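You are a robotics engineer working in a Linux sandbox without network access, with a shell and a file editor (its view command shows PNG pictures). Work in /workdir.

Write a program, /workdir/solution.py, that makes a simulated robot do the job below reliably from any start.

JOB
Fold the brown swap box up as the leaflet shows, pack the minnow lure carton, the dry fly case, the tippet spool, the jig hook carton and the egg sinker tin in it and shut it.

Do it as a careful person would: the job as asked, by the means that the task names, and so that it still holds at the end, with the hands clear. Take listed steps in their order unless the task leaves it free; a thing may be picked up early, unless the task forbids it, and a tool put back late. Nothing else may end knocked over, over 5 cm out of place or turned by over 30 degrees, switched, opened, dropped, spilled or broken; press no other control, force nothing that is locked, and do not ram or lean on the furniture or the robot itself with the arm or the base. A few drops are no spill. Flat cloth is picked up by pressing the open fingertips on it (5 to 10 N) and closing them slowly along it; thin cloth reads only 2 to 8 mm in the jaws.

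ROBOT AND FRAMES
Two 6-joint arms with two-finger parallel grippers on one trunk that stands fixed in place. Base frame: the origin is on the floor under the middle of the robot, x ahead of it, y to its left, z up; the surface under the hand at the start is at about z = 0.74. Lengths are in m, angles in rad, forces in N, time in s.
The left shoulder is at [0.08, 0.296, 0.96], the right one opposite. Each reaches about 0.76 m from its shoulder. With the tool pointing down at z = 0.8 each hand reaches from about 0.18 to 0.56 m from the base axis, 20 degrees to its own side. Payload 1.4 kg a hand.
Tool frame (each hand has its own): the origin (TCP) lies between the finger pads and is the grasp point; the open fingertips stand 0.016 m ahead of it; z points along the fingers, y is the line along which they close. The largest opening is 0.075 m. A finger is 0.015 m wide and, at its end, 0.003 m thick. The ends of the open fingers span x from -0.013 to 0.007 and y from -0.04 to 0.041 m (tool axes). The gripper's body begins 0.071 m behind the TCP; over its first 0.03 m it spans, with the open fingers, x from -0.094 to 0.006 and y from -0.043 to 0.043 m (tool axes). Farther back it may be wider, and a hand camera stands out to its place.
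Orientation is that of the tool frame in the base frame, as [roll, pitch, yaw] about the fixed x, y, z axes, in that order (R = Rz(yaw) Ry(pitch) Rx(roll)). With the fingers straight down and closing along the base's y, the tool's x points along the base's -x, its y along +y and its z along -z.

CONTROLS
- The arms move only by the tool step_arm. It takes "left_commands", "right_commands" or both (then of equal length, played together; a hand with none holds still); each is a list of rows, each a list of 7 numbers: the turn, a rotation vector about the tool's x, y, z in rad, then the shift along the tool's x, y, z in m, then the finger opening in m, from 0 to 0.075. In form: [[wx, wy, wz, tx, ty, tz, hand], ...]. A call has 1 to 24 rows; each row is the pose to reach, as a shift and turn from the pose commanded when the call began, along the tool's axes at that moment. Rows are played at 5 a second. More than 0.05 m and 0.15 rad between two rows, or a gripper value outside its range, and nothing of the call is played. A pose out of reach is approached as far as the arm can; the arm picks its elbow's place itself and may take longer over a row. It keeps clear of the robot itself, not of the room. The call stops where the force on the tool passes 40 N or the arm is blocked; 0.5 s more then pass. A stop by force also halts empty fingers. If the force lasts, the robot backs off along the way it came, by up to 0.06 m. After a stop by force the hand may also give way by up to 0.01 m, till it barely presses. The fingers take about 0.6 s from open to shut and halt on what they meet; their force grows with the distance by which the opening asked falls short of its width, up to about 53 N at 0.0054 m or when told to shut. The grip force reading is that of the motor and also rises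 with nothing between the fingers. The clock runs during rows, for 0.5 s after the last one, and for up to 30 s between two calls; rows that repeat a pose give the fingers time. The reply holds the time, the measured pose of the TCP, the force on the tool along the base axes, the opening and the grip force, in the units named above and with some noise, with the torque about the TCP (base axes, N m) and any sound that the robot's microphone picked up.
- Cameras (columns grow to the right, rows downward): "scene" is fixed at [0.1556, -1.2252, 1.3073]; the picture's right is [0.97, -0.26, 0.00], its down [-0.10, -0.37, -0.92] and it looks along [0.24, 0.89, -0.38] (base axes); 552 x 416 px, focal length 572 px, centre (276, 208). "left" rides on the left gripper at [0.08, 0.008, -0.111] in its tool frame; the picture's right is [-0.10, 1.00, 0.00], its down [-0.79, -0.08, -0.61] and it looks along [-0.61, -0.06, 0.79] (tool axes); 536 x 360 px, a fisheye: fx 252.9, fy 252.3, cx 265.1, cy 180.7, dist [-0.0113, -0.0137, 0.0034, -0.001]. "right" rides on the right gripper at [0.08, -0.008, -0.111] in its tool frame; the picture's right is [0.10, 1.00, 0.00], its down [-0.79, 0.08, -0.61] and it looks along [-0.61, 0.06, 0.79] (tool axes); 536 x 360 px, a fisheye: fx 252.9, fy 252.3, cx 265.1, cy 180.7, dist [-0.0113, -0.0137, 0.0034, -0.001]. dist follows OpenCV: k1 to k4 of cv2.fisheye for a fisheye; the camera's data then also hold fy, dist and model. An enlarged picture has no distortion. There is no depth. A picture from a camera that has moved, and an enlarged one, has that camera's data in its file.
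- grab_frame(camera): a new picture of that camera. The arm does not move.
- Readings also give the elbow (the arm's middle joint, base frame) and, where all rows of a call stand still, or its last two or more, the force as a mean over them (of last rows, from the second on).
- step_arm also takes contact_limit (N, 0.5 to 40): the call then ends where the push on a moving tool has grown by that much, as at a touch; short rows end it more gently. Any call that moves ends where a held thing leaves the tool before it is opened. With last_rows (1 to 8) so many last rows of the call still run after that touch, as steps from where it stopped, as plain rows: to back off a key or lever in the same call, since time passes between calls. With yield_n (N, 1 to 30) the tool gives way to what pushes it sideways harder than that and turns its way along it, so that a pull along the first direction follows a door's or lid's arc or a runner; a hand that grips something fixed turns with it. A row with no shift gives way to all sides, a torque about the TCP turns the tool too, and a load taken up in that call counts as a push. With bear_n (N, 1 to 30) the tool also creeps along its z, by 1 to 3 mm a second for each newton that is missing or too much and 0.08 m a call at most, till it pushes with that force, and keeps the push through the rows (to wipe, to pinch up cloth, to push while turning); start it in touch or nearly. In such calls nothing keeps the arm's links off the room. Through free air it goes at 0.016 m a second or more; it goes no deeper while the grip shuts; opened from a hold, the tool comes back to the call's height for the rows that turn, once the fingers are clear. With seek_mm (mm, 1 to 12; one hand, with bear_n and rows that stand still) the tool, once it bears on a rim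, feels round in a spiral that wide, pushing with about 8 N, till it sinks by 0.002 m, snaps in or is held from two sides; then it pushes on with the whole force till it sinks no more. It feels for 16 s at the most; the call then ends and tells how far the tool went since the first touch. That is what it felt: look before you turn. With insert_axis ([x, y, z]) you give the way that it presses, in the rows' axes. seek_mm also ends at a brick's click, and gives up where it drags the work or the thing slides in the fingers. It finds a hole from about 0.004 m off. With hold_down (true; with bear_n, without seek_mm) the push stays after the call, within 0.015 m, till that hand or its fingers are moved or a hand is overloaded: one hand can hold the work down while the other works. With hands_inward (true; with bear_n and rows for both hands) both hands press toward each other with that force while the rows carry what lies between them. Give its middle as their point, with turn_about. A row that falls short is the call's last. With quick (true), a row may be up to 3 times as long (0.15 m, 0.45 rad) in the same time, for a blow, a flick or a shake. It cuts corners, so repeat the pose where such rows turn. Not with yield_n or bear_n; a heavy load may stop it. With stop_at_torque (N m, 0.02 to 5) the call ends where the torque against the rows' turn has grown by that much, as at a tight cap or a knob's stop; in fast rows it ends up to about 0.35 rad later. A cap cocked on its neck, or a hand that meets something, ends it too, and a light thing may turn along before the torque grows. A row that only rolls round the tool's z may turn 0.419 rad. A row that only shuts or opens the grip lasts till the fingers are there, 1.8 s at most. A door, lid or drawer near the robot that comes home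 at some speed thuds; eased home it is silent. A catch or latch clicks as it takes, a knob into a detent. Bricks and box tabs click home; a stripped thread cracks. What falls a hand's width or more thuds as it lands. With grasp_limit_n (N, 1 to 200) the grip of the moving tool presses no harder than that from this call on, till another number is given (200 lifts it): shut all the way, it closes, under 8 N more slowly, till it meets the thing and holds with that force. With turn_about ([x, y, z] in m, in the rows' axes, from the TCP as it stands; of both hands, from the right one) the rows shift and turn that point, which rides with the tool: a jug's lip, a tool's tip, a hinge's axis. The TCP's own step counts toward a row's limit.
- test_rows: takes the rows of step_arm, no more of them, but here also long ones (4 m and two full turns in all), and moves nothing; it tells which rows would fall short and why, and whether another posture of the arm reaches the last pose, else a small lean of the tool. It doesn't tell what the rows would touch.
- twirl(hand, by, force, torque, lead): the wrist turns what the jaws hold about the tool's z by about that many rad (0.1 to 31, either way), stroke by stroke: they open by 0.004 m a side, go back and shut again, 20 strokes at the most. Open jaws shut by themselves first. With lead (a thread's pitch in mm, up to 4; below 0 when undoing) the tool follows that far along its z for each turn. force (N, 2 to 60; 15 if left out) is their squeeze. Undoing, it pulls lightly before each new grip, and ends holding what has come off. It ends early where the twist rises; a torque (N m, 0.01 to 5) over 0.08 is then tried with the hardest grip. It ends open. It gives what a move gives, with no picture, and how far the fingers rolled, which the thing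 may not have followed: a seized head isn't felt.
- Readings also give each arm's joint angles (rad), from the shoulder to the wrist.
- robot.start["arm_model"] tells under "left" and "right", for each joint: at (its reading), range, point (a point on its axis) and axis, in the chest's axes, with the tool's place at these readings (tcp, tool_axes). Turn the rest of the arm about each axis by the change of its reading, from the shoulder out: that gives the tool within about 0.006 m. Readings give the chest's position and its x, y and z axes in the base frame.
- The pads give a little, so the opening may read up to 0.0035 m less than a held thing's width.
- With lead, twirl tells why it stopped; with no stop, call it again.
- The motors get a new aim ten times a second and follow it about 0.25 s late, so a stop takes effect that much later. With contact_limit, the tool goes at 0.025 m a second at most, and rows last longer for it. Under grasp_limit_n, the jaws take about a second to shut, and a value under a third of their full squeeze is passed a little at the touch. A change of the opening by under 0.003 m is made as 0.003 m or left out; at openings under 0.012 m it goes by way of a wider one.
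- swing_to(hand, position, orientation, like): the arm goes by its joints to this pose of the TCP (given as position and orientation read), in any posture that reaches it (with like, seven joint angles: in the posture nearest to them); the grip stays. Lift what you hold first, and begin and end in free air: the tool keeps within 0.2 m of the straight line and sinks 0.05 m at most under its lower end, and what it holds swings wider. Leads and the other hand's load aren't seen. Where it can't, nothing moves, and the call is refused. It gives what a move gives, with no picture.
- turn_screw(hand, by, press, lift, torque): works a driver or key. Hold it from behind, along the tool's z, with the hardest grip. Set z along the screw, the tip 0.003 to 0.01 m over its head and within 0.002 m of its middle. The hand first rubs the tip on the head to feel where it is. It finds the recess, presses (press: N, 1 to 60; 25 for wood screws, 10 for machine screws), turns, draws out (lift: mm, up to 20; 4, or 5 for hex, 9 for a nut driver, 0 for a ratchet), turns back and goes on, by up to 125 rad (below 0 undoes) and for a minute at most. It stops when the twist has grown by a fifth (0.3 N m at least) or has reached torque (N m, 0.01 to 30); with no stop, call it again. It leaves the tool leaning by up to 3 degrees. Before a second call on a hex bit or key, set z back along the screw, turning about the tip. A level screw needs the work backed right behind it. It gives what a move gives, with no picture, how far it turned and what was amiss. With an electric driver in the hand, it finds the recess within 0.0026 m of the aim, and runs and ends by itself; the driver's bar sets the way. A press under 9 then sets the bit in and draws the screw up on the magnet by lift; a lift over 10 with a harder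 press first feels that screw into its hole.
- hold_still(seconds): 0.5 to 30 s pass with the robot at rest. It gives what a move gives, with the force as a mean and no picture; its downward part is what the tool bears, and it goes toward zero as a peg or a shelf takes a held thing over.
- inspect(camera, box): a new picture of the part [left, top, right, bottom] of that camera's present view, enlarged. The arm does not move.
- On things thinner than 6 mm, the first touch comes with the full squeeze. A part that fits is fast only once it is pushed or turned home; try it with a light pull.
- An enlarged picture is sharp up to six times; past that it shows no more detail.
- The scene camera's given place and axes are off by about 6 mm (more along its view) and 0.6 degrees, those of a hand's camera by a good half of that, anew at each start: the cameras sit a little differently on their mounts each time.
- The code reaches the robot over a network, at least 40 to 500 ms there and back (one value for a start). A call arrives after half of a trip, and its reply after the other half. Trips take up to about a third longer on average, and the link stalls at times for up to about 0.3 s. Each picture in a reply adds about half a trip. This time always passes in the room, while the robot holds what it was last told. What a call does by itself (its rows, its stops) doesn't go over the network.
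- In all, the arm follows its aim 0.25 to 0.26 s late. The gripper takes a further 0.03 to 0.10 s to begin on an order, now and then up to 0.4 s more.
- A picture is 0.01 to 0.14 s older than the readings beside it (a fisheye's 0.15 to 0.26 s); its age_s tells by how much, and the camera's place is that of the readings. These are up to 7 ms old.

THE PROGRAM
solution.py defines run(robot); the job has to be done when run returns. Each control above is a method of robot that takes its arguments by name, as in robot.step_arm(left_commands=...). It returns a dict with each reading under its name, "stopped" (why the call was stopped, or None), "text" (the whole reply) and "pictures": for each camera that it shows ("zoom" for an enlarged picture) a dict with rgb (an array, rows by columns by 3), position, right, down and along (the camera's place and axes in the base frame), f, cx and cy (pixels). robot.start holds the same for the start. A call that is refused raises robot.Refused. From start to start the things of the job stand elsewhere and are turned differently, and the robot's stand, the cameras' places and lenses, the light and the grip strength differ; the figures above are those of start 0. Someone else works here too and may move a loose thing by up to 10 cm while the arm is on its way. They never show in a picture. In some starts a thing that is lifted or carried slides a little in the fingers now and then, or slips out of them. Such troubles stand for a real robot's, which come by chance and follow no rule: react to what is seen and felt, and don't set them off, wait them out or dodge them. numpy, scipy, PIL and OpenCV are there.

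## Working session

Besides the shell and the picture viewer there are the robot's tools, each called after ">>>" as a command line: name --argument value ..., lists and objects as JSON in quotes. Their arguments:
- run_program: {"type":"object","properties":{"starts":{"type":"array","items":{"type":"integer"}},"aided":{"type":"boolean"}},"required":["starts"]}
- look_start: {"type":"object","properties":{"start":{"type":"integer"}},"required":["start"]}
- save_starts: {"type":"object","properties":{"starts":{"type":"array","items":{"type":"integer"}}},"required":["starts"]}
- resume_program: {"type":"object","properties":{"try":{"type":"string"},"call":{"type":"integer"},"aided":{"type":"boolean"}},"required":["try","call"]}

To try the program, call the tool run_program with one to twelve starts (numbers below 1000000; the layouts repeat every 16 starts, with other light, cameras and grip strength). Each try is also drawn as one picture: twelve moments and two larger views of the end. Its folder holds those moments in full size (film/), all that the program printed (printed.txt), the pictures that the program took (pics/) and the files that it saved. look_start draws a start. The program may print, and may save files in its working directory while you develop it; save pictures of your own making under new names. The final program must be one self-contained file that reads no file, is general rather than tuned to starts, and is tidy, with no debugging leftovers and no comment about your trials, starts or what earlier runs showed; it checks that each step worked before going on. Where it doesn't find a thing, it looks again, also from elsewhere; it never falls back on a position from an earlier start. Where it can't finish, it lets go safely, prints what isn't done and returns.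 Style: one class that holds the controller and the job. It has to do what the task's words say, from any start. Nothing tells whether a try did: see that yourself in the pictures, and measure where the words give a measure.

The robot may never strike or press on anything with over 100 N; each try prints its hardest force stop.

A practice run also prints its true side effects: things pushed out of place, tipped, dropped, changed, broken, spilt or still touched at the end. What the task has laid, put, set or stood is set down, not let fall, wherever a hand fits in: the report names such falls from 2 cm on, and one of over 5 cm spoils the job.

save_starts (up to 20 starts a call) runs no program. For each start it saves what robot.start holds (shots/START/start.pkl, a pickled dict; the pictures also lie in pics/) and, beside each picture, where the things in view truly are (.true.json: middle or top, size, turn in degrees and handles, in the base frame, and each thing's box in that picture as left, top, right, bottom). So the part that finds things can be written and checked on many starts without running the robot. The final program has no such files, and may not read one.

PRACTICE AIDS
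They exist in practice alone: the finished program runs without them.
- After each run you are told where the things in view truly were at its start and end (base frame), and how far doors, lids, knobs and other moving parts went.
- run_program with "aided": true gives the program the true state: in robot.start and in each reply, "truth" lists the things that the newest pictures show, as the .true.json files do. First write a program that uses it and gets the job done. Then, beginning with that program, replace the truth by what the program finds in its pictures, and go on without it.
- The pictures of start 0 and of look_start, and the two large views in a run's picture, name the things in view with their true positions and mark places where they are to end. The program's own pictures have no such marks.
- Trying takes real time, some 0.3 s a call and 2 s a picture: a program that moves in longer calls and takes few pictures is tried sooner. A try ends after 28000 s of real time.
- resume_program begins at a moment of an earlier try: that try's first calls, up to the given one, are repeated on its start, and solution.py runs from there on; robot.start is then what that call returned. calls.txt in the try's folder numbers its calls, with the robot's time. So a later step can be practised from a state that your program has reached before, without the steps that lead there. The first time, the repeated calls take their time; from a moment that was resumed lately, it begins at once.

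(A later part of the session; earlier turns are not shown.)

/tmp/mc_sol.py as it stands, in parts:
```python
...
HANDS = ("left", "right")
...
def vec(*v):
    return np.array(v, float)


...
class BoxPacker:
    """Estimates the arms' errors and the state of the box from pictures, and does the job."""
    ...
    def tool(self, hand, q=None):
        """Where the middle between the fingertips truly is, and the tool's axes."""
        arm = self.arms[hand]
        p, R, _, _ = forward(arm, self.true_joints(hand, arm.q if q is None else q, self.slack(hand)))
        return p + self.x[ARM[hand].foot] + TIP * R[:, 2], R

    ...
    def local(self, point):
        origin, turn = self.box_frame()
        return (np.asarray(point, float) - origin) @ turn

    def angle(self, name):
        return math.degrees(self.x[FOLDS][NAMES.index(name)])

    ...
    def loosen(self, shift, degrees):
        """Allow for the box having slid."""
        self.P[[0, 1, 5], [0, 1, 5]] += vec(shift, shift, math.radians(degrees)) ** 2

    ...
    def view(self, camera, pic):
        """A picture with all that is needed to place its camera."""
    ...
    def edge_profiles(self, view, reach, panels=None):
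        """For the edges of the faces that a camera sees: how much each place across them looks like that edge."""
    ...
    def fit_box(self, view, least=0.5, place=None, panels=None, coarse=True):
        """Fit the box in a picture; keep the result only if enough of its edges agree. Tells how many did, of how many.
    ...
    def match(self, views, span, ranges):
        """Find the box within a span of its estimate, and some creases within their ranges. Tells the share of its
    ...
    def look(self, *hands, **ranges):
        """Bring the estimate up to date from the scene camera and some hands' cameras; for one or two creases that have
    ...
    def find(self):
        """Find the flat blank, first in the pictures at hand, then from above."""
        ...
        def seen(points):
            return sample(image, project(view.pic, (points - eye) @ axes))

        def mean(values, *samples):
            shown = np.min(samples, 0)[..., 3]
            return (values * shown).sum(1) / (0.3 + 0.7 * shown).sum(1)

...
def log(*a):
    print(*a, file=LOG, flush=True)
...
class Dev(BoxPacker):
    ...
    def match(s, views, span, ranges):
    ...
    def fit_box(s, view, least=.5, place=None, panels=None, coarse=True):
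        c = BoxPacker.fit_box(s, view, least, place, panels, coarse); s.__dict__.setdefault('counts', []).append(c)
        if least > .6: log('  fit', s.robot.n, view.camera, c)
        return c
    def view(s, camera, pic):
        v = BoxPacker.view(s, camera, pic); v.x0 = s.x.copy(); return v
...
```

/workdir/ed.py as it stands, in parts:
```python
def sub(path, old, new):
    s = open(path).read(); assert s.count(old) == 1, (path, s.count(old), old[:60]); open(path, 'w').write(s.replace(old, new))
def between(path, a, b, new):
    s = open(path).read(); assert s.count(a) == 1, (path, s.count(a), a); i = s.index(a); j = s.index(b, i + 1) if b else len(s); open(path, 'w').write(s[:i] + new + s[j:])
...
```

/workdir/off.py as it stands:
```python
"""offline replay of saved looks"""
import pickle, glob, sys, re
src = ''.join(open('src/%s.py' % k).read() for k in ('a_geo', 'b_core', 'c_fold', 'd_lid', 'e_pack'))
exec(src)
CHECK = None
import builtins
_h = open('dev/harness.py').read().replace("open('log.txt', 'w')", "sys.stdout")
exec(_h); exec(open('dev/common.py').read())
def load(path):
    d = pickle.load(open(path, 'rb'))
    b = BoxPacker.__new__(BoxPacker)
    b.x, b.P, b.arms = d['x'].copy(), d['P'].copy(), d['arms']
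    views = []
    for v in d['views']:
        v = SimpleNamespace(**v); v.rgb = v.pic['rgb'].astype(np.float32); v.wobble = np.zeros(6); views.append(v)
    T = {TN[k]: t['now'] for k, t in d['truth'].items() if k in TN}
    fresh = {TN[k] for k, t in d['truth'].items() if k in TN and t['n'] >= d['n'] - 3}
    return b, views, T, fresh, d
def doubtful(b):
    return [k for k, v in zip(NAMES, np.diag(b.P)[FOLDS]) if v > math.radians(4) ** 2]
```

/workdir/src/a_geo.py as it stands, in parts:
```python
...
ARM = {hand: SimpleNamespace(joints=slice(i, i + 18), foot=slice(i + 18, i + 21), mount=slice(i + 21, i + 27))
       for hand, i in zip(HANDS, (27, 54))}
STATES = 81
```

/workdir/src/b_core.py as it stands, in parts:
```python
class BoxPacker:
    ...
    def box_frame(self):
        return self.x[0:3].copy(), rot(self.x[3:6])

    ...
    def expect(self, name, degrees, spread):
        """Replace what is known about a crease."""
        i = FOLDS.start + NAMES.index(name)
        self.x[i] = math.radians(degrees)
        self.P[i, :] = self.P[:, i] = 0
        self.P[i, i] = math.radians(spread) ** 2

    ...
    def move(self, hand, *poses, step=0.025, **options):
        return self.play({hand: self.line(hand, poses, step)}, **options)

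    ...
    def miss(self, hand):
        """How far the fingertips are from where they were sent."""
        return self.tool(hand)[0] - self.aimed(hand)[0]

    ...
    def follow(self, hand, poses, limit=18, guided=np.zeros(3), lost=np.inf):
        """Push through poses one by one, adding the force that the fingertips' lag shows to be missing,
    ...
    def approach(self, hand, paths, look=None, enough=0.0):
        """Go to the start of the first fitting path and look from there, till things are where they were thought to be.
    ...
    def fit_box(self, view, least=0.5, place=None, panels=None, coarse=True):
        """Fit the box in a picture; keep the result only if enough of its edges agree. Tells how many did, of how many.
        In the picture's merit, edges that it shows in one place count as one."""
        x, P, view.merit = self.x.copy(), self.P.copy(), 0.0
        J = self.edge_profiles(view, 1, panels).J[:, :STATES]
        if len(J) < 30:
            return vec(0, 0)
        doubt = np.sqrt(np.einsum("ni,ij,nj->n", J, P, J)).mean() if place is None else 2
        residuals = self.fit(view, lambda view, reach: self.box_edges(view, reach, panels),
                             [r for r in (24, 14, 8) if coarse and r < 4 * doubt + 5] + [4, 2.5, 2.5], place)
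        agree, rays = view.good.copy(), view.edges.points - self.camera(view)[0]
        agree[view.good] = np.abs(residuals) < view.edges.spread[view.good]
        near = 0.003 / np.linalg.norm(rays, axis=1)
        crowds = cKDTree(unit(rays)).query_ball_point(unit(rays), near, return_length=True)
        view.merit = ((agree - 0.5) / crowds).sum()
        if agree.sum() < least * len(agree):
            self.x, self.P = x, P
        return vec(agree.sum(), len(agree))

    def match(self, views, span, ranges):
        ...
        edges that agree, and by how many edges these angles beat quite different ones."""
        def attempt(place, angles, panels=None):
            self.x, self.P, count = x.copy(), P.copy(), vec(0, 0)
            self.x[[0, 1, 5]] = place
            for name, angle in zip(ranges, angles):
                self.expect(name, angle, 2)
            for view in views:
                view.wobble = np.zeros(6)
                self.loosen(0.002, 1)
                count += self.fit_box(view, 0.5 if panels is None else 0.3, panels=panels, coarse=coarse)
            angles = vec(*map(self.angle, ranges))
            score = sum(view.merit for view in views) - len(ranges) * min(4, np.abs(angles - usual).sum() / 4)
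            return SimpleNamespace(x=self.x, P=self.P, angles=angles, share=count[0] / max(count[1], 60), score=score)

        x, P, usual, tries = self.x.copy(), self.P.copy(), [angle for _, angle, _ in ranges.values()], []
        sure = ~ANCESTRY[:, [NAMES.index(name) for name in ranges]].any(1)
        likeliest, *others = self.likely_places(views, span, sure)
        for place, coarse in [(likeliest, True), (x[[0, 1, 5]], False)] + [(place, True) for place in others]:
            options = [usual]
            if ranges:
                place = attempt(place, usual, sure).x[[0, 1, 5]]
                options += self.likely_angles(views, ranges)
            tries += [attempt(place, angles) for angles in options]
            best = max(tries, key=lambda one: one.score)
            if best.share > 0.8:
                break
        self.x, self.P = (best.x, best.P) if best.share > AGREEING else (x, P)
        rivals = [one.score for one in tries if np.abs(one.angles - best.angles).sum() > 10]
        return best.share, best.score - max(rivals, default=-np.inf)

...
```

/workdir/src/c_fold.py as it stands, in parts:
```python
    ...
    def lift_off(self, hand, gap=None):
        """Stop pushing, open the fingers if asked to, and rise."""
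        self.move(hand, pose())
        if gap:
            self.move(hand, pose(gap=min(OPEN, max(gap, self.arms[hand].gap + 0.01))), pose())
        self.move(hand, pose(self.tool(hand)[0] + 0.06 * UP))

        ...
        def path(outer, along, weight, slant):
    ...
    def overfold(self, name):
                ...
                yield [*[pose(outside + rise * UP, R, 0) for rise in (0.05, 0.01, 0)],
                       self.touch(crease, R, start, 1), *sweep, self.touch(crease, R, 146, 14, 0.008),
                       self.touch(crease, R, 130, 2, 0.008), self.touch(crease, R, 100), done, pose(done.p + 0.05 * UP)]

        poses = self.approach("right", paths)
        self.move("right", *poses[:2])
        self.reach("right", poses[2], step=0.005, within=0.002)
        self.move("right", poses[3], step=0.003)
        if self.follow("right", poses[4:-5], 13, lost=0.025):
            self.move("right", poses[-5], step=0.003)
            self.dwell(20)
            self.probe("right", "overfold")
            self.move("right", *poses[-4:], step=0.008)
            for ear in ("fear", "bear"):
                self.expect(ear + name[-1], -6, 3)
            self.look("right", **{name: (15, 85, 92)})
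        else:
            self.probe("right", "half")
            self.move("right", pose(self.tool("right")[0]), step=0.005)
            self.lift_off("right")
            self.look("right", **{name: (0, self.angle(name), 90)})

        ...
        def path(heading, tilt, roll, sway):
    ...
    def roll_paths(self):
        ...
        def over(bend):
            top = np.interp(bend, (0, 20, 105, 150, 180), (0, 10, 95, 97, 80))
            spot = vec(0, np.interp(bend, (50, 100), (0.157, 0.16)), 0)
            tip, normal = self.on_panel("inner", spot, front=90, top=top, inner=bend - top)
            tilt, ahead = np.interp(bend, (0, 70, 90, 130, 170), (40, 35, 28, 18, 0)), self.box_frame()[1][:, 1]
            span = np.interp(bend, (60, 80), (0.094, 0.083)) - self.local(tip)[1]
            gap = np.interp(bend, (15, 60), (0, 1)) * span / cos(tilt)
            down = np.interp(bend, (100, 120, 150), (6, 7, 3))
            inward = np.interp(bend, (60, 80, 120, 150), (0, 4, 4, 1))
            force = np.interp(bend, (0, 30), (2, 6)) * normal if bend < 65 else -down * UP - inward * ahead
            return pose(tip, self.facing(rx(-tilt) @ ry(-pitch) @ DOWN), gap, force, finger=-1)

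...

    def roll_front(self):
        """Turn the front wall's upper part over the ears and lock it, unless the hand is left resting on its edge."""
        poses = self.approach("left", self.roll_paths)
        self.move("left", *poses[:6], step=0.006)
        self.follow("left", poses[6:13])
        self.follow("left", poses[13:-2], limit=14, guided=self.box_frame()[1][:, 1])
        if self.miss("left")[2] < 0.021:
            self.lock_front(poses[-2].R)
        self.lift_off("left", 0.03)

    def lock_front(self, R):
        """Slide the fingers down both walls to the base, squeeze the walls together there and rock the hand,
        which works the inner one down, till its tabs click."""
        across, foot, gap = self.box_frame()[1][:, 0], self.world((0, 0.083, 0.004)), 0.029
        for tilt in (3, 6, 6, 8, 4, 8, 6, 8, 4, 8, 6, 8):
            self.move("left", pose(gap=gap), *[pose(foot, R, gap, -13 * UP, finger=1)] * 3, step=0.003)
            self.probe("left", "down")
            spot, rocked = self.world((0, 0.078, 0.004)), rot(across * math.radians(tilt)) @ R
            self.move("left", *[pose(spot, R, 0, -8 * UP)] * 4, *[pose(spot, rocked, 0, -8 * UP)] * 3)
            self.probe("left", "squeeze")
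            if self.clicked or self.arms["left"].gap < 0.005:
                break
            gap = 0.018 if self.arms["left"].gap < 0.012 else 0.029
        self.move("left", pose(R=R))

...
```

View /workdir/v/s149.jpg

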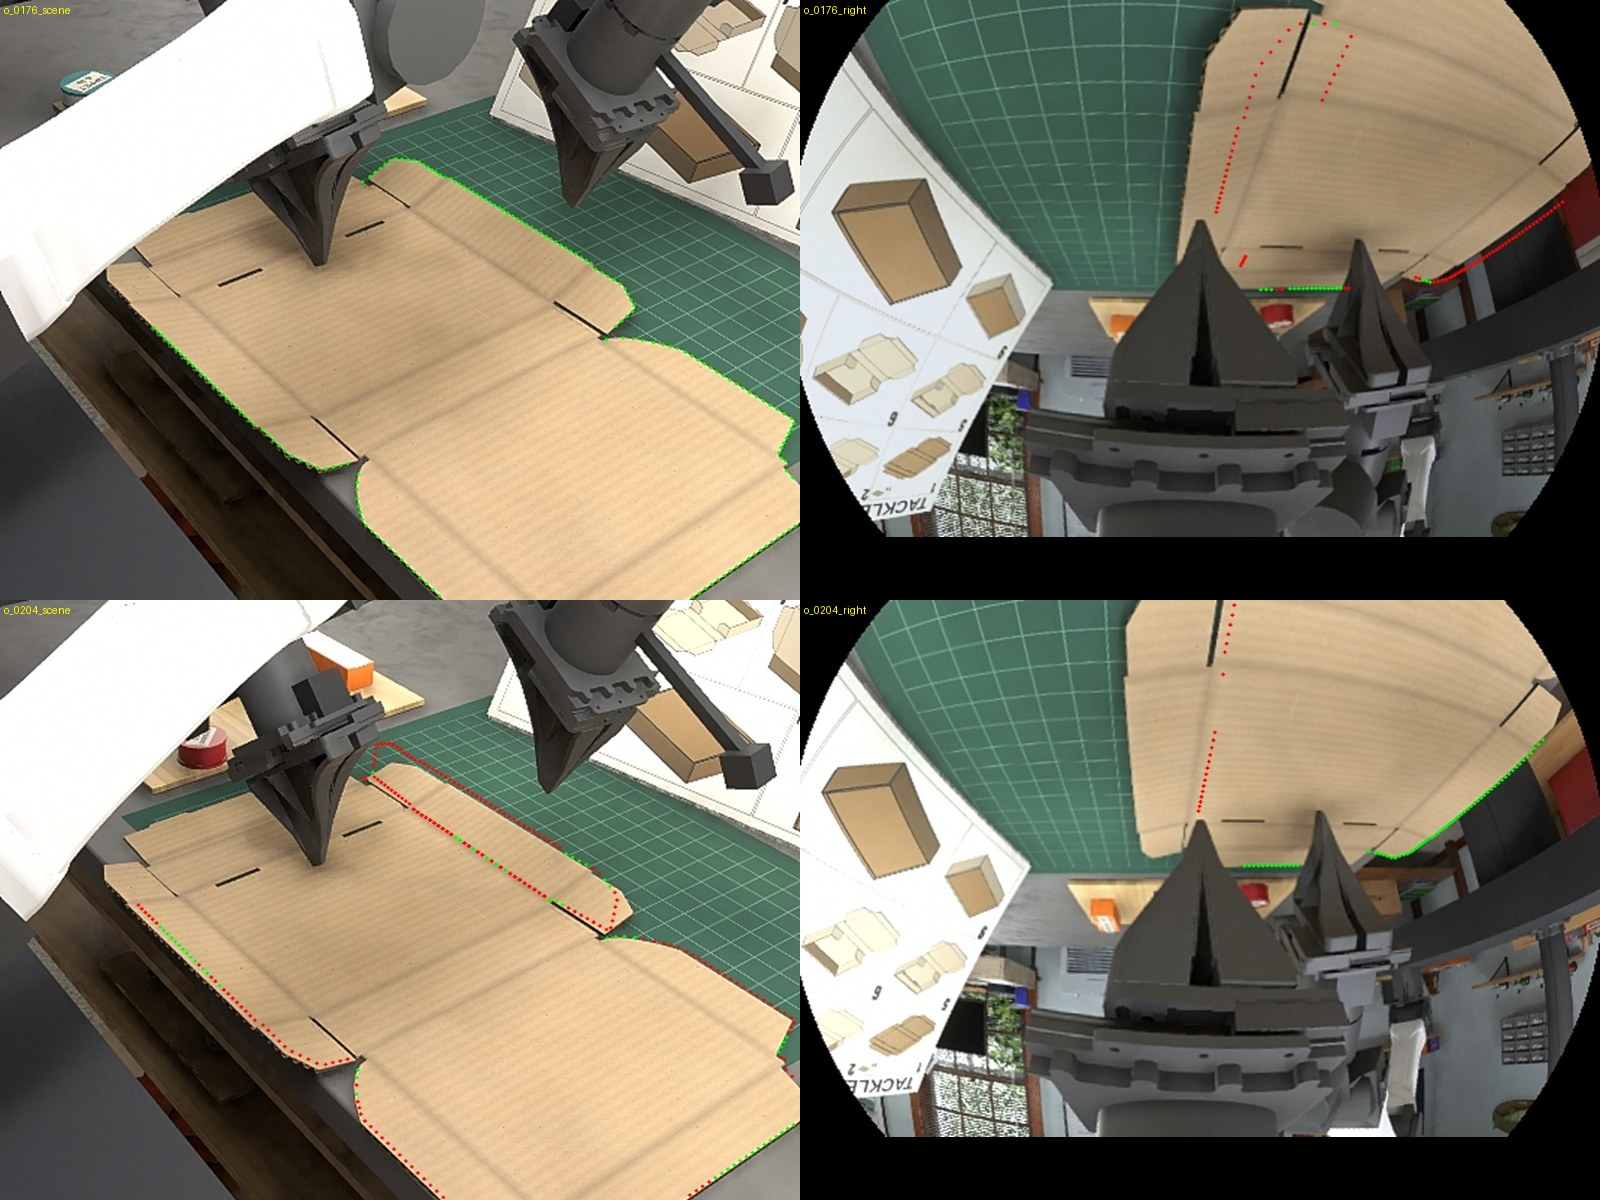

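```bash
cd /workdir && cat > t66.py <<'EOF'
exec(open('off.py').read())
np.set_printoptions(precision=2,suppress=True,linewidth=170)
cases=['077_start149/m_0176','068_start149/m_0179','057_start21/m_0165','057_start21/m_0221']
for c in cases:
    try: b,views,T,fresh,d=load('runs/%s_16.pkl'%c)
    except Exception as e: print(c,e); continue
    if len(b.x)!=STATES: print(c,'old'); continue
    hand=views[1].camera; j=ARM[hand].joints
    print(c,'q',views[1].q,'\n  x',np.degrees(b.x[j]),'\n  sd',np.degrees(np.sqrt(np.diag(b.P)[j])))
    x,P=b.x.copy(),b.P.copy()
    for deg in (0,.2,.3,.5,.8,1.2):
        b.x,b.P=x.copy(),P.copy()
        k=np.arange(j.start,j.start+6); b.P[k,k]+=math.radians(deg)**2
        for v in views: v.wobble=np.zeros(6)
        t0=b.local(b.tool(hand)[0])
        r=[]
        for v in views:
            b.loosen(.002,1); J=b.edge_profiles(v,1).J[:,:STATES]; db=np.sqrt(np.einsum("ni,ij,nj->n",J,b.P,J)); r.append((round(db.mean(),1),round(db.max(),1),b.fit_box(v)))
        print('  ',deg,r,'tip moved',(b.local(b.tool(hand)[0])-t0)*1e3,'box',(b.x-x)[:2]*1e3, np.degrees(b.x[j]-x[j])[:6])
EOF
python3 t66.py; grep -n "AGREEING =" src/*.py; grep -n "def error_terms" -A10 src/a_geo.py
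```

```text
077_start149/m_0176 q [ 0.1   1.22  0.58  1.26  1.03 -1.43] 
  x [-1.34 -0.53 -1.06  6.31  0.55 -3.31 -0.03 -0.15 -0.15 -0.09 -0.44 -0.15 -0.21 -0.09 -0.11 -0.17 -0.01 -0.04] 
  sd [0.27 0.43 0.49 0.35 0.05 0.18 0.03 0.09 0.15 0.38 0.28 0.11 0.04 0.02 0.03 0.04 0.04 0.05]
   0 [(np.float64(5.5), np.float64(11.9), array([173., 173.])), (np.float64(1.7), np.float64(4.9), array([ 24., 103.]))] tip moved [-1.4   0.31 -0.  ] box [ 1.24 -0.74] [ 0. -0.  0.  0.  0.  0.]
   0.2 [(np.float64(5.5), np.float64(11.9), array([173., 173.])), (np.float64(2.4), np.float64(5.5), array([ 64., 101.]))] tip moved [-7.91  3.58 -0.09] box [5.13 0.05] [ 0.15 -0.07  0.15  0.64  0.02  0.19]
   0.3 [(np.float64(5.5), np.float64(11.9), array([173., 173.])), (np.float64(2.9), np.float64(6.2), array([ 64., 101.]))] tip moved [-7.73  3.65  0.22] box [ 3.99 -0.09] [ 0.2  -0.14  0.24  0.78  0.09  0.15]
   0.5 [(np.float64(5.5), np.float64(11.9), array([173., 173.])), (np.float64(4.2), np.float64(8.7), array([ 67., 101.]))] tip moved [-7.88  6.08  1.15] box [ 3.23 -0.45] [ 0.51 -0.29  0.32  0.95  0.32 -0.06]
   0.8 [(np.float64(5.5), np.float64(11.9), array([173., 173.])), (np.float64(6.2), np.float64(13.0), array([ 89., 103.]))] tip moved [-19.3    9.29  -4.07] box [ 8.55 -0.28] [ 1.5   0.2   0.83  0.72 -0.29 -1.08]
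   1.2 [(np.float64(5.5), np.float64(11.9), array([173., 173.])), (np.float64(9.1), np.float64(19.0), array([ 96., 105.]))] tip moved [-19.35   5.49  -2.23] box [7.91 0.06] [ 1.26 -0.36  1.51  0.7  -0.3  -2.  ]
068_start149/m_0179 q [ 0.1   1.19  0.63  1.23  1.03 -1.43] 
  x [-1.41 -0.55 -1.2   6.44  0.49 -3.39 -0.04 -0.15 -0.02 -0.08 -0.48 -0.14 -0.25 -0.08 -0.09 -0.17 -0.03  0.04] 
  sd [0.27 0.43 0.5  0.36 0.05 0.18 0.03 0.09 0.15 0.38 0.29 0.12 0.05 0.02 0.04 0.04 0.05 0.05]
   0 [(np.float64(5.5), np.float64(11.9), array([172., 172.])), (np.float64(1.8), np.float64(4.9), array([ 19., 106.]))] tip moved [-1.05  1.54 -0.  ] box [ 1.02 -1.58] [ 0. -0.  0.  0.  0.  0.]
   0.2 [(np.float64(5.5), np.float64(11.9), array([172., 172.])), (np.float64(2.4), np.float64(5.5), array([ 68., 103.]))] tip moved [-8.01  5.87 -0.46] box [ 5.39 -0.34] [ 0.17 -0.07  0.13  0.67  0.04  0.19]
   0.3 [(np.float64(5.5), np.float64(11.9), array([172., 172.])), (np.float64(2.9), np.float64(6.1), array([ 68., 104.]))] tip moved [-8.07  5.48  0.15] box [ 4.35 -0.41] [ 0.22 -0.16  0.24  0.86  0.14  0.11]
   0.5 [(np.float64(5.5), np.float64(11.9), array([172., 172.])), (np.float64(4.1), np.float64(8.7), array([ 67., 104.]))] tip moved [-7.75  5.27  1.62] box [ 3.16 -0.58] [ 0.33 -0.38  0.34  1.09  0.36 -0.15]
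   0.8 [(np.float64(5.5), np.float64(11.9), array([172., 172.])), (np.float64(6.2), np.float64(12.9), array([100., 100.]))] tip moved [-19.31   6.22  -2.47] box [ 8.65 -0.65] [ 1.16 -0.07  0.96  0.89 -0.14 -1.26]
   1.2 [(np.float64(5.5), np.float64(11.9), array([172., 172.])), (np.float64(9.0), np.float64(18.9), array([99., 99.]))] tip moved [-19.46   5.86  -1.67] box [ 7.42 -0.87] [ 1.25 -0.54  1.67  0.75 -0.09 -1.79]
057_start21/m_0165 q [ 0.09  1.16  0.69  1.21  1.03 -1.42] 
  x [-0.94 -0.33 -1.13  6.66  0.56 -3.33 -0.04 -0.03 -0.27 -0.14 -0.43 -0.14 -0.19 -0.1  -0.1  -0.15  0.01  0.06] 
  sd [0.25 0.48 0.51 0.38 0.05 0.17 0.03 0.09 0.16 0.38 0.29 0.12 0.05 0.02 0.03 0.04 0.05 0.05]
   0 [(np.float64(5.9), np.float64(15.2), array([246., 248.])), (np.float64(1.9), np.float64(5.3), array([ 29., 106.]))] tip moved [-1.18  0.11  0.  ] box [ 0.88 -0.91] [ 0.  0. -0.  0. -0.  0.]
   0.2 [(np.float64(5.9), np.float64(15.2), array([246., 248.])), (np.float64(2.5), np.float64(6.0), array([ 68., 105.]))] tip moved [-6.88  3.35 -0.11] box [4.5  0.25] [ 0.13 -0.12  0.09  0.6   0.03  0.17]
   0.3 [(np.float64(5.9), np.float64(15.2), array([246., 248.])), (np.float64(3.0), np.float64(6.7), array([ 69., 106.]))] tip moved [-6.99  5.41  0.14] box [ 3.77 -0.38] [ 0.28 -0.17  0.21  0.73  0.13  0.09]
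   0.5 [(np.float64(5.9), np.float64(15.2), array([246., 248.])), (np.float64(4.3), np.float64(9.4), array([ 68., 105.]))] tip moved [-6.98  5.11  1.25] box [ 2.74 -0.33] [ 0.42 -0.33  0.3   0.91  0.31 -0.14]
   0.8 [(np.float64(5.9), np.float64(15.2), array([246., 248.])), (np.float64(6.5), np.float64(14.0), array([100., 101.]))] tip moved [-16.74   3.59  -0.96] box [ 7.54 -0.15] [ 0.96 -0.23  0.84  0.77 -0.1  -1.23]
   1.2 [(np.float64(5.9), np.float64(15.2), array([246., 248.])), (np.float64(9.4), np.float64(20.4), array([100., 100.]))] tip moved [-16.91   3.36  -0.69] box [ 6.26 -0.42] [ 1.03 -0.61  1.51  0.62 -0.08 -1.62]
057_start21/m_0221 q [ 0.1   1.07  0.87  1.11  1.03 -1.41] 
  x [-0.91 -0.32 -1.38  6.75  0.57 -3.29 -0.04 -0.06 -0.26 -0.15 -0.45 -0.12 -0.2  -0.1  -0.09 -0.13  0.01  0.06] 
  sd [0.25 0.47 0.51 0.37 0.05 0.16 0.03 0.09 0.15 0.38 0.29 0.12 0.05 0.02 0.03 0.04 0.04 0.05]
   0 [(np.float64(5.9), np.float64(15.3), array([248., 249.])), (np.float64(1.8), np.float64(5.3), array([ 50., 104.]))] tip moved [-1.68  0.09  0.  ] box [ 1.45 -0.69] [ 0. -0.  0.  0.  0.  0.]
   0.2 [(np.float64(5.9), np.float64(15.3), array([248., 249.])), (np.float64(2.5), np.float64(6.0), array([100., 102.]))] tip moved [-13.66   1.88  -0.6 ] box [10.33 -0.97] [ 0.26  0.07  0.01  0.39 -0.05 -0.  ]
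   0.3 [(np.float64(5.9), np.float64(15.3), array([248., 249.])), (np.float64(3.0), np.float64(6.9), array([100., 102.]))] tip moved [-13.81   2.09  -0.76] box [ 9.28 -0.53] [ 0.4   0.05  0.15  0.46 -0.07 -0.15]
   0.5 [(np.float64(5.9), np.float64(15.3), array([248., 249.])), (np.float64(4.4), np.float64(9.6), array([ 99., 101.]))] tip moved [-13.99   2.16  -0.63] box [ 7.83 -0.12] [ 0.61 -0.09  0.43  0.52 -0.07 -0.49]
   0.8 [(np.float64(5.9), np.float64(15.3), array([248., 249.])), (np.float64(6.6), np.float64(14.2), array([100., 102.]))] tip moved [-14.15   2.01  -0.18] box [ 6.47 -0.16] [ 0.74 -0.37  0.87  0.49 -0.03 -0.89]
   1.2 [(np.float64(5.9), np.float64(15.3), array([248., 249.])), (np.float64(9.6), np.float64(20.6), array([ 99., 101.]))] tip moved [-14.26   1.8    0.25] box [ 5.41 -0.37] [ 0.78 -0.76  1.48  0.3   0.   -1.13]
src/a_geo.py:45:AGREEING = 0.58
400:def error_terms(arm, q, slack):
401-    """How the true joint angles depend on the unknown offsets, sag and backlash of an arm."""
402-    p, R, points, axes = forward(arm, q)
403-    masses = vec(1.1, 0.7, 0.45, 0.4, 0.65)
404-    centres = np.array([(points[1] + points[2]) / 2, (points[2] + points[3]) / 2, points[4], points[5],
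405-                        p + R @ vec(-0.04, 0, -0.1)])
406-    load = vec(0, *(9.81 * np.cross(UP, axes[j]) @ (masses[j - 1:] @ (centres[j - 1:] - points[j]))
407-                    for j in range(1, 5)), 0)
408-    return np.c_[np.eye(6), np.diag(load)[:, 1:5], np.diag(np.tanh(load / 0.1))[:, 3:5], np.diag(slack)]
409-
410-
```

```bash
cd /workdir && cat > t66.py <<'EOF'
exec(open('off.py').read())
np.set_printoptions(precision=1,suppress=True,linewidth=170)
cases=[]
for f in sorted(glob.glob('runs/0[5-7]*/log.txt')):
    if f.split('/')[1][:3]<'056': continue
    for l in open(f,errors='ignore'):
        if l.startswith('====='): mark=l[6:].strip()
        m=re.match(r'\s+look (\d+) (\S+) (\d+)/(\d+) (\d+)/(\d+)  d',l)
        if m:
            a,b,c,d=map(int,m.groups()[2:])
            if d and b and c/d<.7 and mark in ('fold_sides','fold_ears','fold_front') and c/d<a/b-.25: cases.append((f[:-7]+'m_%s_16.pkl'%m.group(1),mark,a,b,c,d))
print(len(cases)); n=0
for path,mark,*cnt in cases:
    try: b,views,T,fresh,d=load(path)
    except Exception as e: continue
    if len(views)!=2: continue
    hand=views[1].camera; b.loosen(.002,1); b.fit_box(views[0])
    x,P=b.x.copy(),b.P.copy(); t0=b.local(b.tool(hand)[0]); out=[]; sh=[]
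    for s,deg in ((.002,1),(.008,2),(.015,3)):
        b.x,b.P=x.copy(),P.copy(); views[1].wobble=np.zeros(6); b.loosen(s,deg); c=b.fit_box(views[1])
        out.append('%d/%d %s'%(*c,(b.local(b.tool(hand)[0])-t0)*1e3)); sh.append(c[0]/max(1,c[1]))
    n+=1
    if max(sh)>sh[0]+.06: print(path[5:-7],mark,cnt,' | '.join(out))
print(n)
EOF
time python3 t66.py
```

```text
18
056_start10/m_0356 fold_ears [330, 350, 210, 305] 210/305 [ 2.7  6.1 -0.6] | 248/276 [11.3  4.4 -0.7] | 249/277 [11.3  4.5 -0.7]
056_start5/m_0180 fold_sides [210, 210, 61, 93] 61/93 [-3.6  0.3  0.1] | 91/91 [-11.1  -0.6   0.1] | 91/91 [-11.2  -0.6   0.1]
057_start21/m_0165 fold_sides [246, 248, 29, 106] 29/106 [0. 0. 0.] | 101/101 [-16.3   2.    0.2] | 101/101 [-16.4   2.    0.2]
057_start21/m_0221 fold_sides [248, 249, 50, 104] 50/104 [0. 0. 0.] | 101/101 [-12.9   1.3   0.1] | 101/101 [-13.    1.3   0.1]
057_start21/m_0283 fold_sides [248, 248, 66, 101] 66/101 [-3.9  1.4  0.1] | 95/95 [-12.    1.3   0.1] | 95/95 [-12.    1.5   0.1]
057_start26/m_0310 fold_ears [273, 285, 216, 314] 216/314 [ 5.2  7.1 -0.9] | 265/294 [11.3  8.5 -0.9] | 266/294 [11.3  8.5 -0.9]
062_start53/m_0194 fold_sides [255, 257, 70, 106] 70/106 [-4.5  3.2  0.1] | 101/101 [-11.2   1.7   0.1] | 101/101 [-11.3   1.7   0.1]
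068_start149/m_0179 fold_sides [172, 172, 25, 109] 19/106 [0. 0. 0.] | 100/101 [-18.8   2.4   0.1] | 100/102 [-19.    2.4   0.2]
068_start149/m_0254 fold_sides [173, 173, 69, 101] 69/101 [-4.   2.6  0.1] | 103/103 [-12.7   2.2   0.1] | 103/103 [-12.8   2.3   0.1]
077_start149/m_0176 fold_sides [173, 173, 22, 106] 24/103 [0. 0. 0.] | 105/106 [-18.7   2.7   0.2] | 105/106 [-18.8   2.8   0.2]
18
real	0m4.015s
user	0m7.147s
sys	0m0.111s
```

```bash
cd /workdir && cat > t67.py <<'EOF'
exec(open('off.py').read())
np.set_printoptions(precision=1,suppress=True,linewidth=170)
fb=BoxPacker.fit_box; la=BoxPacker.likely_angles
def fit_box(s,view,least=.5,place=None,panels=None,coarse=True):
    a=s.angle('sideF'); c=fb(s,view,least,place,panels,coarse); print('    ',view.camera,'sure' if panels is not None else '',c,'%.1f'%view.merit,s.x[:2]*1e3,'%.0f>%.0f'%(a,s.angle('sideF'))); return c
def likely_angles(s,v,r):
    o=la(s,v,r); print('   angles',o); return o
BoxPacker.fit_box=fit_box; BoxPacker.likely_angles=likely_angles
for c in sys.argv[1:]:
    b,views,T,fresh,d=load('runs/%s_16.pkl'%c); print(c,d['ranges'],b.x[:2]*1e3)
    print(b.match(views,d['span'],d['ranges']),b.angle('sideF'))
EOF
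grep -A2 "overfold right" runs/068_start149/log.txt runs/057_start21/log.txt | grep look | cut -c1-130; python3 t67.py 077_start149/m_0204 068_start149/m_0209
```

```text
runs/068_start149/log.txt-  look 0209 1.00 lead 22  d 8 -0 -0 at 416 -152 0 sideF 13/?
runs/068_start149/log.txt-  look 0216 1.00 217/217 130/130  d -8 -0 -0 at 408 -153 -0 
runs/068_start149/log.txt-  look 0282 0.98 lead 56  d -0 -0 1 at 401 -145 -0 sideF 83/?
runs/068_start149/log.txt-  look 0286 0.98 257/259 181/187  d -5 1 -0 at 395 -144 -1 
runs/068_start149/log.txt-  look 0313 0.93 lead 25  d 0 0 1 at 396 -143 0 sideN 83/?
runs/057_start21/log.txt-  look 0191 0.96 lead 42  d 8 -1 -0 at 417 -154 -0 sideF 22/16
runs/057_start21/log.txt-  look 0198 0.99 248/252 126/126  d -9 2 -0 at 409 -152 -1 
runs/057_start21/log.txt-  look 0249 0.99 lead 57  d 5 -1 -0 at 400 -148 -0 sideF 12/9
runs/057_start21/log.txt-  look 0257 0.99 238/240 95/95  d -3 0 0 at 397 -147 -0 
runs/057_start21/log.txt-  look 0308 0.96 lead 130  d -1 -1 1 at 399 -149 -1 sideF 83/84
runs/057_start21/log.txt-  look 0312 0.96 291/308 171/175  d -4 2 -0 at 395 -147 -1 
runs/057_start21/log.txt-  look 0340 0.93 lead 39  d 1 -0 1 at 396 -147 -0 sideN 83/84
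077_start149/m_0204 {'sideF': (15, 85, 92)} [ 410.6 -153.2]
     scene sure [148. 150.] 72.5 [ 410.8 -153.2] 85>85
     right sure [64. 69.] 29.5 [ 415.5 -152.1] 85>85
   angles [array([88.3]), array([24.2]), array([76.9])]
     scene  [230. 261.] 87.3 [ 410.8 -153.2] 85>83
     right  [64. 85.] 23.9 [ 415.5 -152.1] 83>84
     scene  [227. 260.] 85.8 [ 410.8 -153.2] 88>85
     right  [64. 89.] 22.3 [ 415.5 -152.1] 85>85
     scene  [134. 177.] 45.0 [ 410.6 -153.2] 24>20
     right  [ 77. 116.] 21.9 [ 417.  -153.1] 20>20
     scene  [225. 261.] 80.8 [ 410.6 -153.2] 77>82
     right  [64. 89.] 21.9 [ 415.4 -152.1] 82>82
(np.float64(0.8497109826589595), np.float64(47.962536011409696)) 83.5168107123054
068_start149/m_0209 {'sideF': (15, 85, 92)} [ 408.1 -152.3]
     scene sure [145. 149.] 70.0 [ 408.1 -152.3] 85>85
     right sure [65. 71.] 29.5 [ 412.9 -150.7] 85>85
   angles [array([88.3]), array([24.2]), array([17.3])]
     scene  [228. 261.] 86.7 [ 408.1 -152.3] 85>84
     right  [65. 84.] 24.8 [ 412.9 -150.7] 84>84
     scene  [226. 261.] 85.7 [ 408.1 -152.3] 88>85
     right  [65. 88.] 23.2 [ 412.9 -150.7] 85>85
     scene  [128. 176.] 39.5 [ 407.9 -152.3] 24>22
     right  [ 72. 117.] 20.1 [ 413.5 -151.4] 22>21
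     scene  [177. 177.] 88.0 [ 407.9 -152.3] 17>13
     right  [117. 117.] 49.2 [ 416.2 -152.4] 13>13
(np.float64(1.0), np.float64(22.081632706884847)) 12.715891009804448
```

```bash
cd /workdir && python3 - <<'EOF'
import glob,re
import numpy as np
np.set_printoptions(precision=0,suppress=True,linewidth=200)
good=[]
for f in sorted(glob.glob('runs/0[5-7]*/log.txt')):
    if f.split('/')[1][:3]<'056': continue
    L=open(f,errors='ignore').read().splitlines(); mark=''; seq=[]; look=''
    for i,l in enumerate(L):
        if l.startswith('====='): mark=l[6:]
        if mark!='fold_front': continue
        m=re.match(r'\s+> (\d+) \[([^\]]*)\] miss \[([^\]]*)\] ff \[([^\]]*)\] gap (\S+) (\S+)',l)
        if m: seq.append(np.r_[np.array(m.group(2).split(),float),np.array(m.group(3).split(),float),np.array(m.group(4).split(),float),float(m.group(6))])
        elif 'look' in l or ' down ' in l:
            if seq:
                s=np.array(seq); ok=' down ' in l and s[-5:,9].max()>1.2
                if ok and s[0,2]>50: good.append(s)
                if f.startswith('runs/077') and (not ok or 'inner' in look):
                    print(f.split('/')[1],ok,look[look.find(' front'):]); print('   y',s[:,1].astype(int),'\n   z',s[:,2].astype(int),' mz',s[:,5].astype(int),'\n   g',(s[:,9]*10).astype(int)[2:])
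            seq=[]
            if 'front' in l: look=l
g=np.array(good); print(len(g)); print('mz max',g[:,:,5].max(0)); print('mz 95',np.percentile(g[:,:,5],95,axis=0)); print('grip min',g[:,:,9].min(0)*10, '\n  min of max 5..8',np.sort(g[:,5:9,9].max(1))[:10]*10)
EOF
grep -n "def finger_parts" -A16 src/a_geo.py; grep -n "def under_front" -A6 src/c_fold.py
```

```text
077_start145 False  front 47/?
   y [86 71 63 60 60 51 41 37 48 48 47 47 49 51 53] 
   z [78 93 94 85 74 75 78 78 65 62 60 58 56 53 50]  mz [-9  7 10  3 -3  2 10 15 12 15 20 23 25 27 27] 
   g [ 3 18 10  1  0  1  1  1  0  0  0  0  1]
077_start145 True  front 77/? inner -41/?
   y [86 77 71 64 58 53 49 47 49 48 46 49 49 52 54] 
   z [70 78 81 79 76 72 68 62 55 49 40 36 34 33 32]  mz [-7  1  5  5  5  4  4  3  2  2 -1  1  4  0  1] 
   g [ 0  1  1 14 14 19 23 18  9 15 29 58 54]
077_start147 False  front 40/?
   y [84 67 60 61 59 55 55 53 45 38 34 38 38 38 44] 
   z [81 97 87 75 70 64 56 42 40 45 43 34 28 32 28]  mz [ -5  11   2  -6  -8  -8 -11 -18 -12  -2   1  -2  -3   5   5] 
   g [0 2 0 1 0 1 0 0 0 0 1 1 0]
077_start147 False  front 94/? inner 127/?
   y [43 44 45 50 50 48 46 46 46 43 40 36 30 36 41] 
   z [21 21 21 25 30 35 36 23 23 24 26 30 38 35 30]  mz [-14 -14 -14 -10  -5   0   1 -12 -12 -11  -9  -5   7   8   7] 
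   g [1 2 0 1 0 1 1 1 0 0 1 1 1]
077_start147 False  front 94/? inner 127/?
   y [44 43 45 49 49 46 47 46 45 42 39 34 31 35 41] 
   z [20 21 20 24 30 35 35 21 23 25 28 31 37 34 31]  mz [-15 -14 -15 -11  -5   0   0 -13 -12 -10  -8  -4   5   7   8] 
   g [1 1 0 0 1 1 0 1 0 1 0 1 0]
077_start153 False  front 45/?
   y [86 74 64 61 60 51 42 38 48 48 47 47 49 52 55] 
   z [77 88 93 86 76 75 78 77 65 62 60 58 55 52 49]  mz [-9  2  8  4 -2  2 10 15 12 15 19 22 24 26 26] 
   g [ 7 16 19  1  0  0  1  1  0  1  0  1  1]
077_start153 True  front 75/? inner -42/?
   y [86 76 70 64 58 52 49 47 47 47 46 46 48 51 54] 
   z [71 79 80 78 77 73 68 59 54 50 47 43 38 34 32]  mz [-6  2  4  4  6  5  5  0  1  3  6  7  0  0  0] 
   g [ 0  0  3 14 13 14 20  1  0 87 28 22 51]
077_start160002 True  front 70/? inner -49/?
   y [85 74 71 67 61 57 54 49 46 46 44 44 47 50 53] 
   z [70 79 78 75 75 69 64 57 51 50 48 44 36 29 23]  mz [-7  3  2  2  4  2  1 -1 -2  3  7  8  6  0  1] 
   g [ 0  2  0  5 12 13  1  0  0 10 21 15 27]
077_start160004 False  front 43/?
   y [83 71 64 61 64 52 46 50 47 45 46 65 71 75 63] 
   z [81 91 93 85 66 75 75 70 63 62 59 18 10 10 17]  mz [ -5   6   8   3 -12   2   7   9  10  15  18   0 -19 -15  -5] 
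   g [ 2 18  4  0  0  1  0  0  0  1  1 10  5]
077_start160004 True  front 48/? inner -48/?
   y [82 75 70 67 64 55 52 49 46 44 44 43 47 49 53] 
   z [74 79 79 74 74 68 65 58 50 49 47 43 37 35 29]  mz [-3  2  3  0  3  1  2  0 -3  2  6  7  7  8  0] 
   g [  1   1   2   6  11  11   2   1   1   2 101  71  43]
077_start320005 True  front 43/? inner -40/?
   y [83 76 71 64 61 54 51 48 46 46 45 45 47 53 54] 
   z [73 78 78 77 76 71 64 58 53 50 47 43 38 32 28]  mz [-4  1  2  4  5  3  1 -1  0  3  6  8  8  6  0] 
   g [ 1  1  3 18 14 15 20  1  1  0 30 58 57]
114
mz max [-3. 10.  9. 10.  9.  8.  8.  6.  4.  5.  7. 10. 11. 12. 12.]
mz 95 [-4.  5.  7.  7.  8.  7.  5.  4.  3.  4.  7.  8.  9. 10. 10.]
grip min [303. 300.   0.   0.   0.   0.   0.   0.   0.   0.   0.   0.   4.   1.   7.] 
  min of max 5..8 [10. 10. 11. 11. 12. 13. 13. 13. 13. 13.]
290:def finger_parts(gap):
291-    """Convex pieces of the gripper in the tool frame, as corner points."""
292-    cuts = [(0.016, -0.006, 0.0025), (-0.012, -0.03, 0.0074), (-0.033, -0.05, 0.016), (-0.052, -0.08, 0.024),
293-            (-0.068, -0.094, 0.024)]
294-    parts = [np.array([[x, s * (gap / 2 + y), z] for z, x0, t in pair for x in (x0, 0.006) for y in (0, t)])
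295-             for s in (1, -1) for pair in zip(cuts, cuts[1:])]
296-    return parts + [np.array([[x, y, z] for x in (-0.094, 0.008) for y in (-0.043, 0.043) for z in (-0.064, -0.1)])]
297-
298-
299-def fingertip(depth):
300-    """Corners of the end of the shut fingers, from the middle of their tips back to a depth, in tool axes."""
301-    thick = 0.003 + 0.17 * depth
302-    return np.array([[x, s * y, z] for x, y, z in ((.006, .003, 0), (-.006, .003, 0), (.006, thick, -depth),
303-                                                   (-.006 - .8 * depth, thick, -depth)) for s in (1, -1)])
304-
305-
306-def jaws(gap):
382:    def under_front(self, R, angle, radius, force=0.0, ahead=0.0):
383-        """The pose in which the shut fingers lift the front wall from outside."""
384-        crease = self.crease("front")
385-        tip = crease.point + radius * crease.radial(angle) - 0.002 * crease.onward(angle) + ahead * crease.out
386-        return pose(tip, R, 0, force * crease.onward(angle))
387-
388-    def lifting_paths(self):
```

```bash
cd /workdir && cat > /tmp/e.py <<'EOF'
from ed import *
between(C, '    def roll_front(self):', '    def lock_front', '''    def roll_front(self):
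        """Turn the front wall's upper part over the ears, and lock it. A hand that stays too high rests on the edge
        of the unbent wall, and is taken away before it slips off."""
        poses, ahead = self.approach("left", self.roll_paths), self.box_frame()[1][:, 1]
        self.move("left", *poses[:6], step=0.006)
        self.follow("left", poses[6:13])
        for part, lag in ((poses[13:15], 0.008), (poses[15:17], 0.012), (poses[17:-2], 0.021)):
            self.follow("left", part, limit=14, guided=ahead)
            if self.miss("left")[2] > lag:
                break
        else:
            self.lock_front(poses[-2].R)
        self.lift_off("left", 0.03)

''')
sub(C, "np.interp(bend, (50, 100), (0.157, 0.16))", "np.interp(bend, (50, 100), (0.155, 0.16))")
sub(C, "13, lost=0.025)", "13, lost=0.02)")
sub(C, "{name: (15, 85, 92)}", "{name: (0, 85, 92)}")
between(B, '        def attempt(place, angles, panels=None):', '        x, P, usual, tries =', '''        def attempt(place, angles, panels=None, play=0.002):
            self.x, self.P, counts = x.copy(), P.copy(), []
            self.x[[0, 1, 5]] = place
            for name, angle in zip(ranges, angles):
                self.expect(name, angle, 2)
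            for view in views:
                view.wobble = np.zeros(6)
                self.loosen(play if view.camera in HANDS else 0.002, 1)
                counts.append(self.fit_box(view, 0.5 if panels is None else 0.3, panels=panels, coarse=coarse))
            angles, (agree, count) = vec(*map(self.angle, ranges)), sum(counts)
            score = sum(view.merit for view in views) - len(ranges) * min(4, np.abs(angles - usual).sum() / 4)
            return SimpleNamespace(x=self.x, P=self.P, start=place, angles=angles, share=agree / max(count, 60),
                                   score=score, poor=counts[-1][0] < 0.8 * counts[-1][1])

''')
sub(B, '''        self.x, self.P = (best.x, best.P) if best.share''', '''        if best.poor and views[-1].camera in HANDS:
            coarse = True
            looser = attempt(best.start, best.angles, play=0.008)
            if looser.score > best.score + 12 and not looser.poor:
                best = looser
        self.x, self.P = (best.x, best.P) if best.share''')
EOF
cat ed.py; PYTHONPATH=. python3 /tmp/e.py && sed -n '/    def match/,/    def doubts/p' src/b_core.py; sed -n '/    def roll_front/,/across, foot/p' src/c_fold.py; grep -n "self.match(" src/*.py
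```

```text
def sub(path, old, new):
    s = open(path).read(); assert s.count(old) == 1, (path, s.count(old), old[:60]); open(path, 'w').write(s.replace(old, new))
def between(path, a, b, new):
    s = open(path).read(); assert s.count(a) == 1, (path, s.count(a), a); i = s.index(a); j = s.index(b, i + 1) if b else len(s); open(path, 'w').write(s[:i] + new + s[j:])
A, B, C, D, E, F = ['src/' + n + '.py' for n in ('a_geo', 'b_core', 'c_fold', 'd_lid', 'e_pack', 'f_job')]
    def match(self, views, span, ranges):
        """Find the box within a span of its estimate, and some creases within their ranges. Tells the share of its
        edges that agree, and by how many edges these angles beat quite different ones."""
        def attempt(place, angles, panels=None, play=0.002):
            self.x, self.P, counts = x.copy(), P.copy(), []
            self.x[[0, 1, 5]] = place
            for name, angle in zip(ranges, angles):
                self.expect(name, angle, 2)
            for view in views:
                view.wobble = np.zeros(6)
                self.loosen(play if view.camera in HANDS else 0.002, 1)
                counts.append(self.fit_box(view, 0.5 if panels is None else 0.3, panels=panels, coarse=coarse))
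            angles, (agree, count) = vec(*map(self.angle, ranges)), sum(counts)
            score = sum(view.merit for view in views) - len(ranges) * min(4, np.abs(angles - usual).sum() / 4)
            return SimpleNamespace(x=self.x, P=self.P, start=place, angles=angles, share=agree / max(count, 60),
                                   score=score, poor=counts[-1][0] < 0.8 * counts[-1][1])

        x, P, usual, tries = self.x.copy(), self.P.copy(), [angle for _, angle, _ in ranges.values()], []
        sure = ~ANCESTRY[:, [NAMES.index(name) for name in ranges]].any(1)
        likeliest, *others = self.likely_places(views, span, sure)
        for place, coarse in [(likeliest, True), (x[[0, 1, 5]], False)] + [(place, True) for place in others]:
            options = [usual]
            if ranges:
                place = attempt(place, usual, sure).x[[0, 1, 5]]
                options += self.likely_angles(views, ranges)
            tries += [attempt(place, angles) for angles in options]
            best = max(tries, key=lambda one: one.score)
            if best.share > 0.8:
                break
        if best.poor and views[-1].camera in HANDS:
            coarse = True
            looser = attempt(best.start, best.angles, play=0.008)
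            if looser.score > best.score + 12 and not looser.poor:
                best = looser
        self.x, self.P = (best.x, best.P) if best.share > AGREEING else (x, P)
        rivals = [one.score for one in tries if np.abs(one.angles - best.angles).sum() > 10]
        return best.share, best.score - max(rivals, default=-np.inf)

    def doubts(self):
    def roll_front(self):
        """Turn the front wall's upper part over the ears, and lock it. A hand that stays too high rests on the edge
        of the unbent wall, and is taken away before it slips off."""
        poses, ahead = self.approach("left", self.roll_paths), self.box_frame()[1][:, 1]
        self.move("left", *poses[:6], step=0.006)
        self.follow("left", poses[6:13])
        for part, lag in ((poses[13:15], 0.008), (poses[15:17], 0.012), (poses[17:-2], 0.021)):
            self.follow("left", part, limit=14, guided=ahead)
            if self.miss("left")[2] > lag:
                break
        else:
            self.lock_front(poses[-2].R)
        self.lift_off("left", 0.03)

    def lock_front(self, R):
        """Slide the fingers down both walls to the base, squeeze the walls together there and rock the hand,
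        which works the inner one down, till its tabs click."""
        across, foot, gap = self.box_frame()[1][:, 0], self.world((0, 0.083, 0.004)), 0.029
src/b_core.py:776:            share, lead = self.match(views, 0.016, ranges)
src/b_core.py:779:                share, lead = self.match(views, 0.11, ranges)
```

```bash
cd /workdir && cat > t68.py <<'EOF'
exec(open('off.py').read())
import time
np.set_printoptions(precision=1,suppress=True,linewidth=170)
cases=[]
for f in sorted(glob.glob('runs/0[5-7]*/log.txt'))[::-1]:
    if f.split('/')[1][:3]<'056': continue
    for l in open(f,errors='ignore'):
        if l.startswith('====='): mark=l[6:].strip()
        m=re.match(r'\s+look (\d+) (\S+) (\d+)/(\d+) (\d+)/(\d+)  d',l)
        if m:
            a,b,c,d=map(int,m.groups()[2:])
            if d and c/d<.8: cases.append((f[:-7]+'m_%s_16.pkl'%m.group(1),mark,a,b,c,d))
part=int(sys.argv[1]); n=0; t=time.time()
fb=BoxPacker.fit_box; seen=[]
def fit_box(s,view,*a,**k):
    c=fb(s,view,*a,**k); seen.append((s.x,c,s.local(s.tool(view.camera)[0]) if view.camera in HANDS else None)); return c
BoxPacker.fit_box=fit_box
for path,mark,*cnt in cases[part::2]:
    if time.time()-t>500: break
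    try: b,views,T,fresh,d=load(path)
    except Exception as e: continue
    if len(views)!=2: continue
    seen.clear(); r=b.match(views,d['span'],d['ranges']); n+=1
    if len(seen)>2 and seen[-1][0] is b.x and seen[-1][1][0]>=.8*seen[-1][1][1]:
        print(path[5:-7],mark,cnt,seen[1][1],seen[-1][1],(seen[-1][2]-seen[1][2])*1e3,len(seen))
print(n,'of',len(cases[part::2]))
EOF
(OMP_NUM_THREADS=1 OPENBLAS_NUM_THREADS=1 python3 t68.py 0 > /tmp/a0 & OMP_NUM_THREADS=1 OPENBLAS_NUM_THREADS=1 python3 t68.py 1 > /tmp/a1; wait); sort /tmp/a0 /tmp/a1; python3 t67.py 077_start149/m_0204 | tail -6
```

```text
056_start10/m_0356 fold_ears [330, 350, 210, 305] [210. 305.] [248. 276.] [ 8.5 -1.7 -0.1] 4
056_start5/m_0180 fold_sides [210, 210, 61, 93] [61. 93.] [91. 91.] [-7.6 -0.9  0. ] 4
056_start5/m_0279 fold_ears [357, 380, 140, 184] [140. 184.] [169. 195.] [-3.9  2.8  0.1] 4
056_start5/m_0283 fold_ears [357, 378, 146, 208] [146. 208.] [190. 207.] [-4.9  1.9  0. ] 4
057_start21/m_0165 fold_sides [246, 248, 29, 106] [ 29. 106.] [101. 101.] [-16.3   1.9   0.2] 6
057_start21/m_0221 fold_sides [248, 249, 50, 104] [ 50. 104.] [101. 102.] [-12.9   1.3   0.1] 4
057_start21/m_0283 fold_sides [248, 248, 66, 101] [ 66. 101.] [95. 95.] [-8.  -0.1  0. ] 4
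057_start26/m_0310 fold_ears [273, 285, 216, 314] [216. 314.] [263. 294.] [6.1 1.4 0. ] 4
058_start42/m_0328 fold_ears [303, 330, 207, 260] [207. 260.] [226. 261.] [2.5 0.9 0. ] 4
062_start53/m_0194 fold_sides [255, 257, 70, 106] [ 70. 106.] [101. 101.] [-6.7 -1.6  0. ] 4
062_start53/m_0301 fold_ears [373, 401, 157, 212] [157. 212.] [193. 211.] [-3.6  2.8 -0.1] 4
063_start69/m_0288 fold_ears [389, 402, 189, 239] [189. 239.] [188. 204.] [-3.6  4.   0. ] 4
068_start149/m_0179 fold_sides [172, 172, 25, 109] [ 19. 106.] [101. 102.] [-18.8   2.3   0.1] 6
068_start149/m_0254 fold_sides [173, 173, 69, 101] [ 69. 101.] [103. 103.] [-8.7 -0.4 -0. ] 4
077_start149/m_0176 fold_sides [173, 173, 22, 106] [ 24. 103.] [105. 106.] [-18.7   2.7   0.2] 6
153 of 153
154 of 154
     right  [ 77. 116.] 21.9 [ 417.  -153.1] 20>20
     scene  [225. 261.] 80.8 [ 410.6 -153.2] 77>82
     right  [64. 89.] 21.9 [ 415.4 -152.1] 82>82
     scene  [228. 261.] 85.3 [ 410.7 -153.2] 84>83
     right  [71. 85.] 29.6 [ 420.8 -154.5] 83>83
(np.float64(0.8497109826589595), np.float64(47.962536011409696)) 83.5168107123054
```

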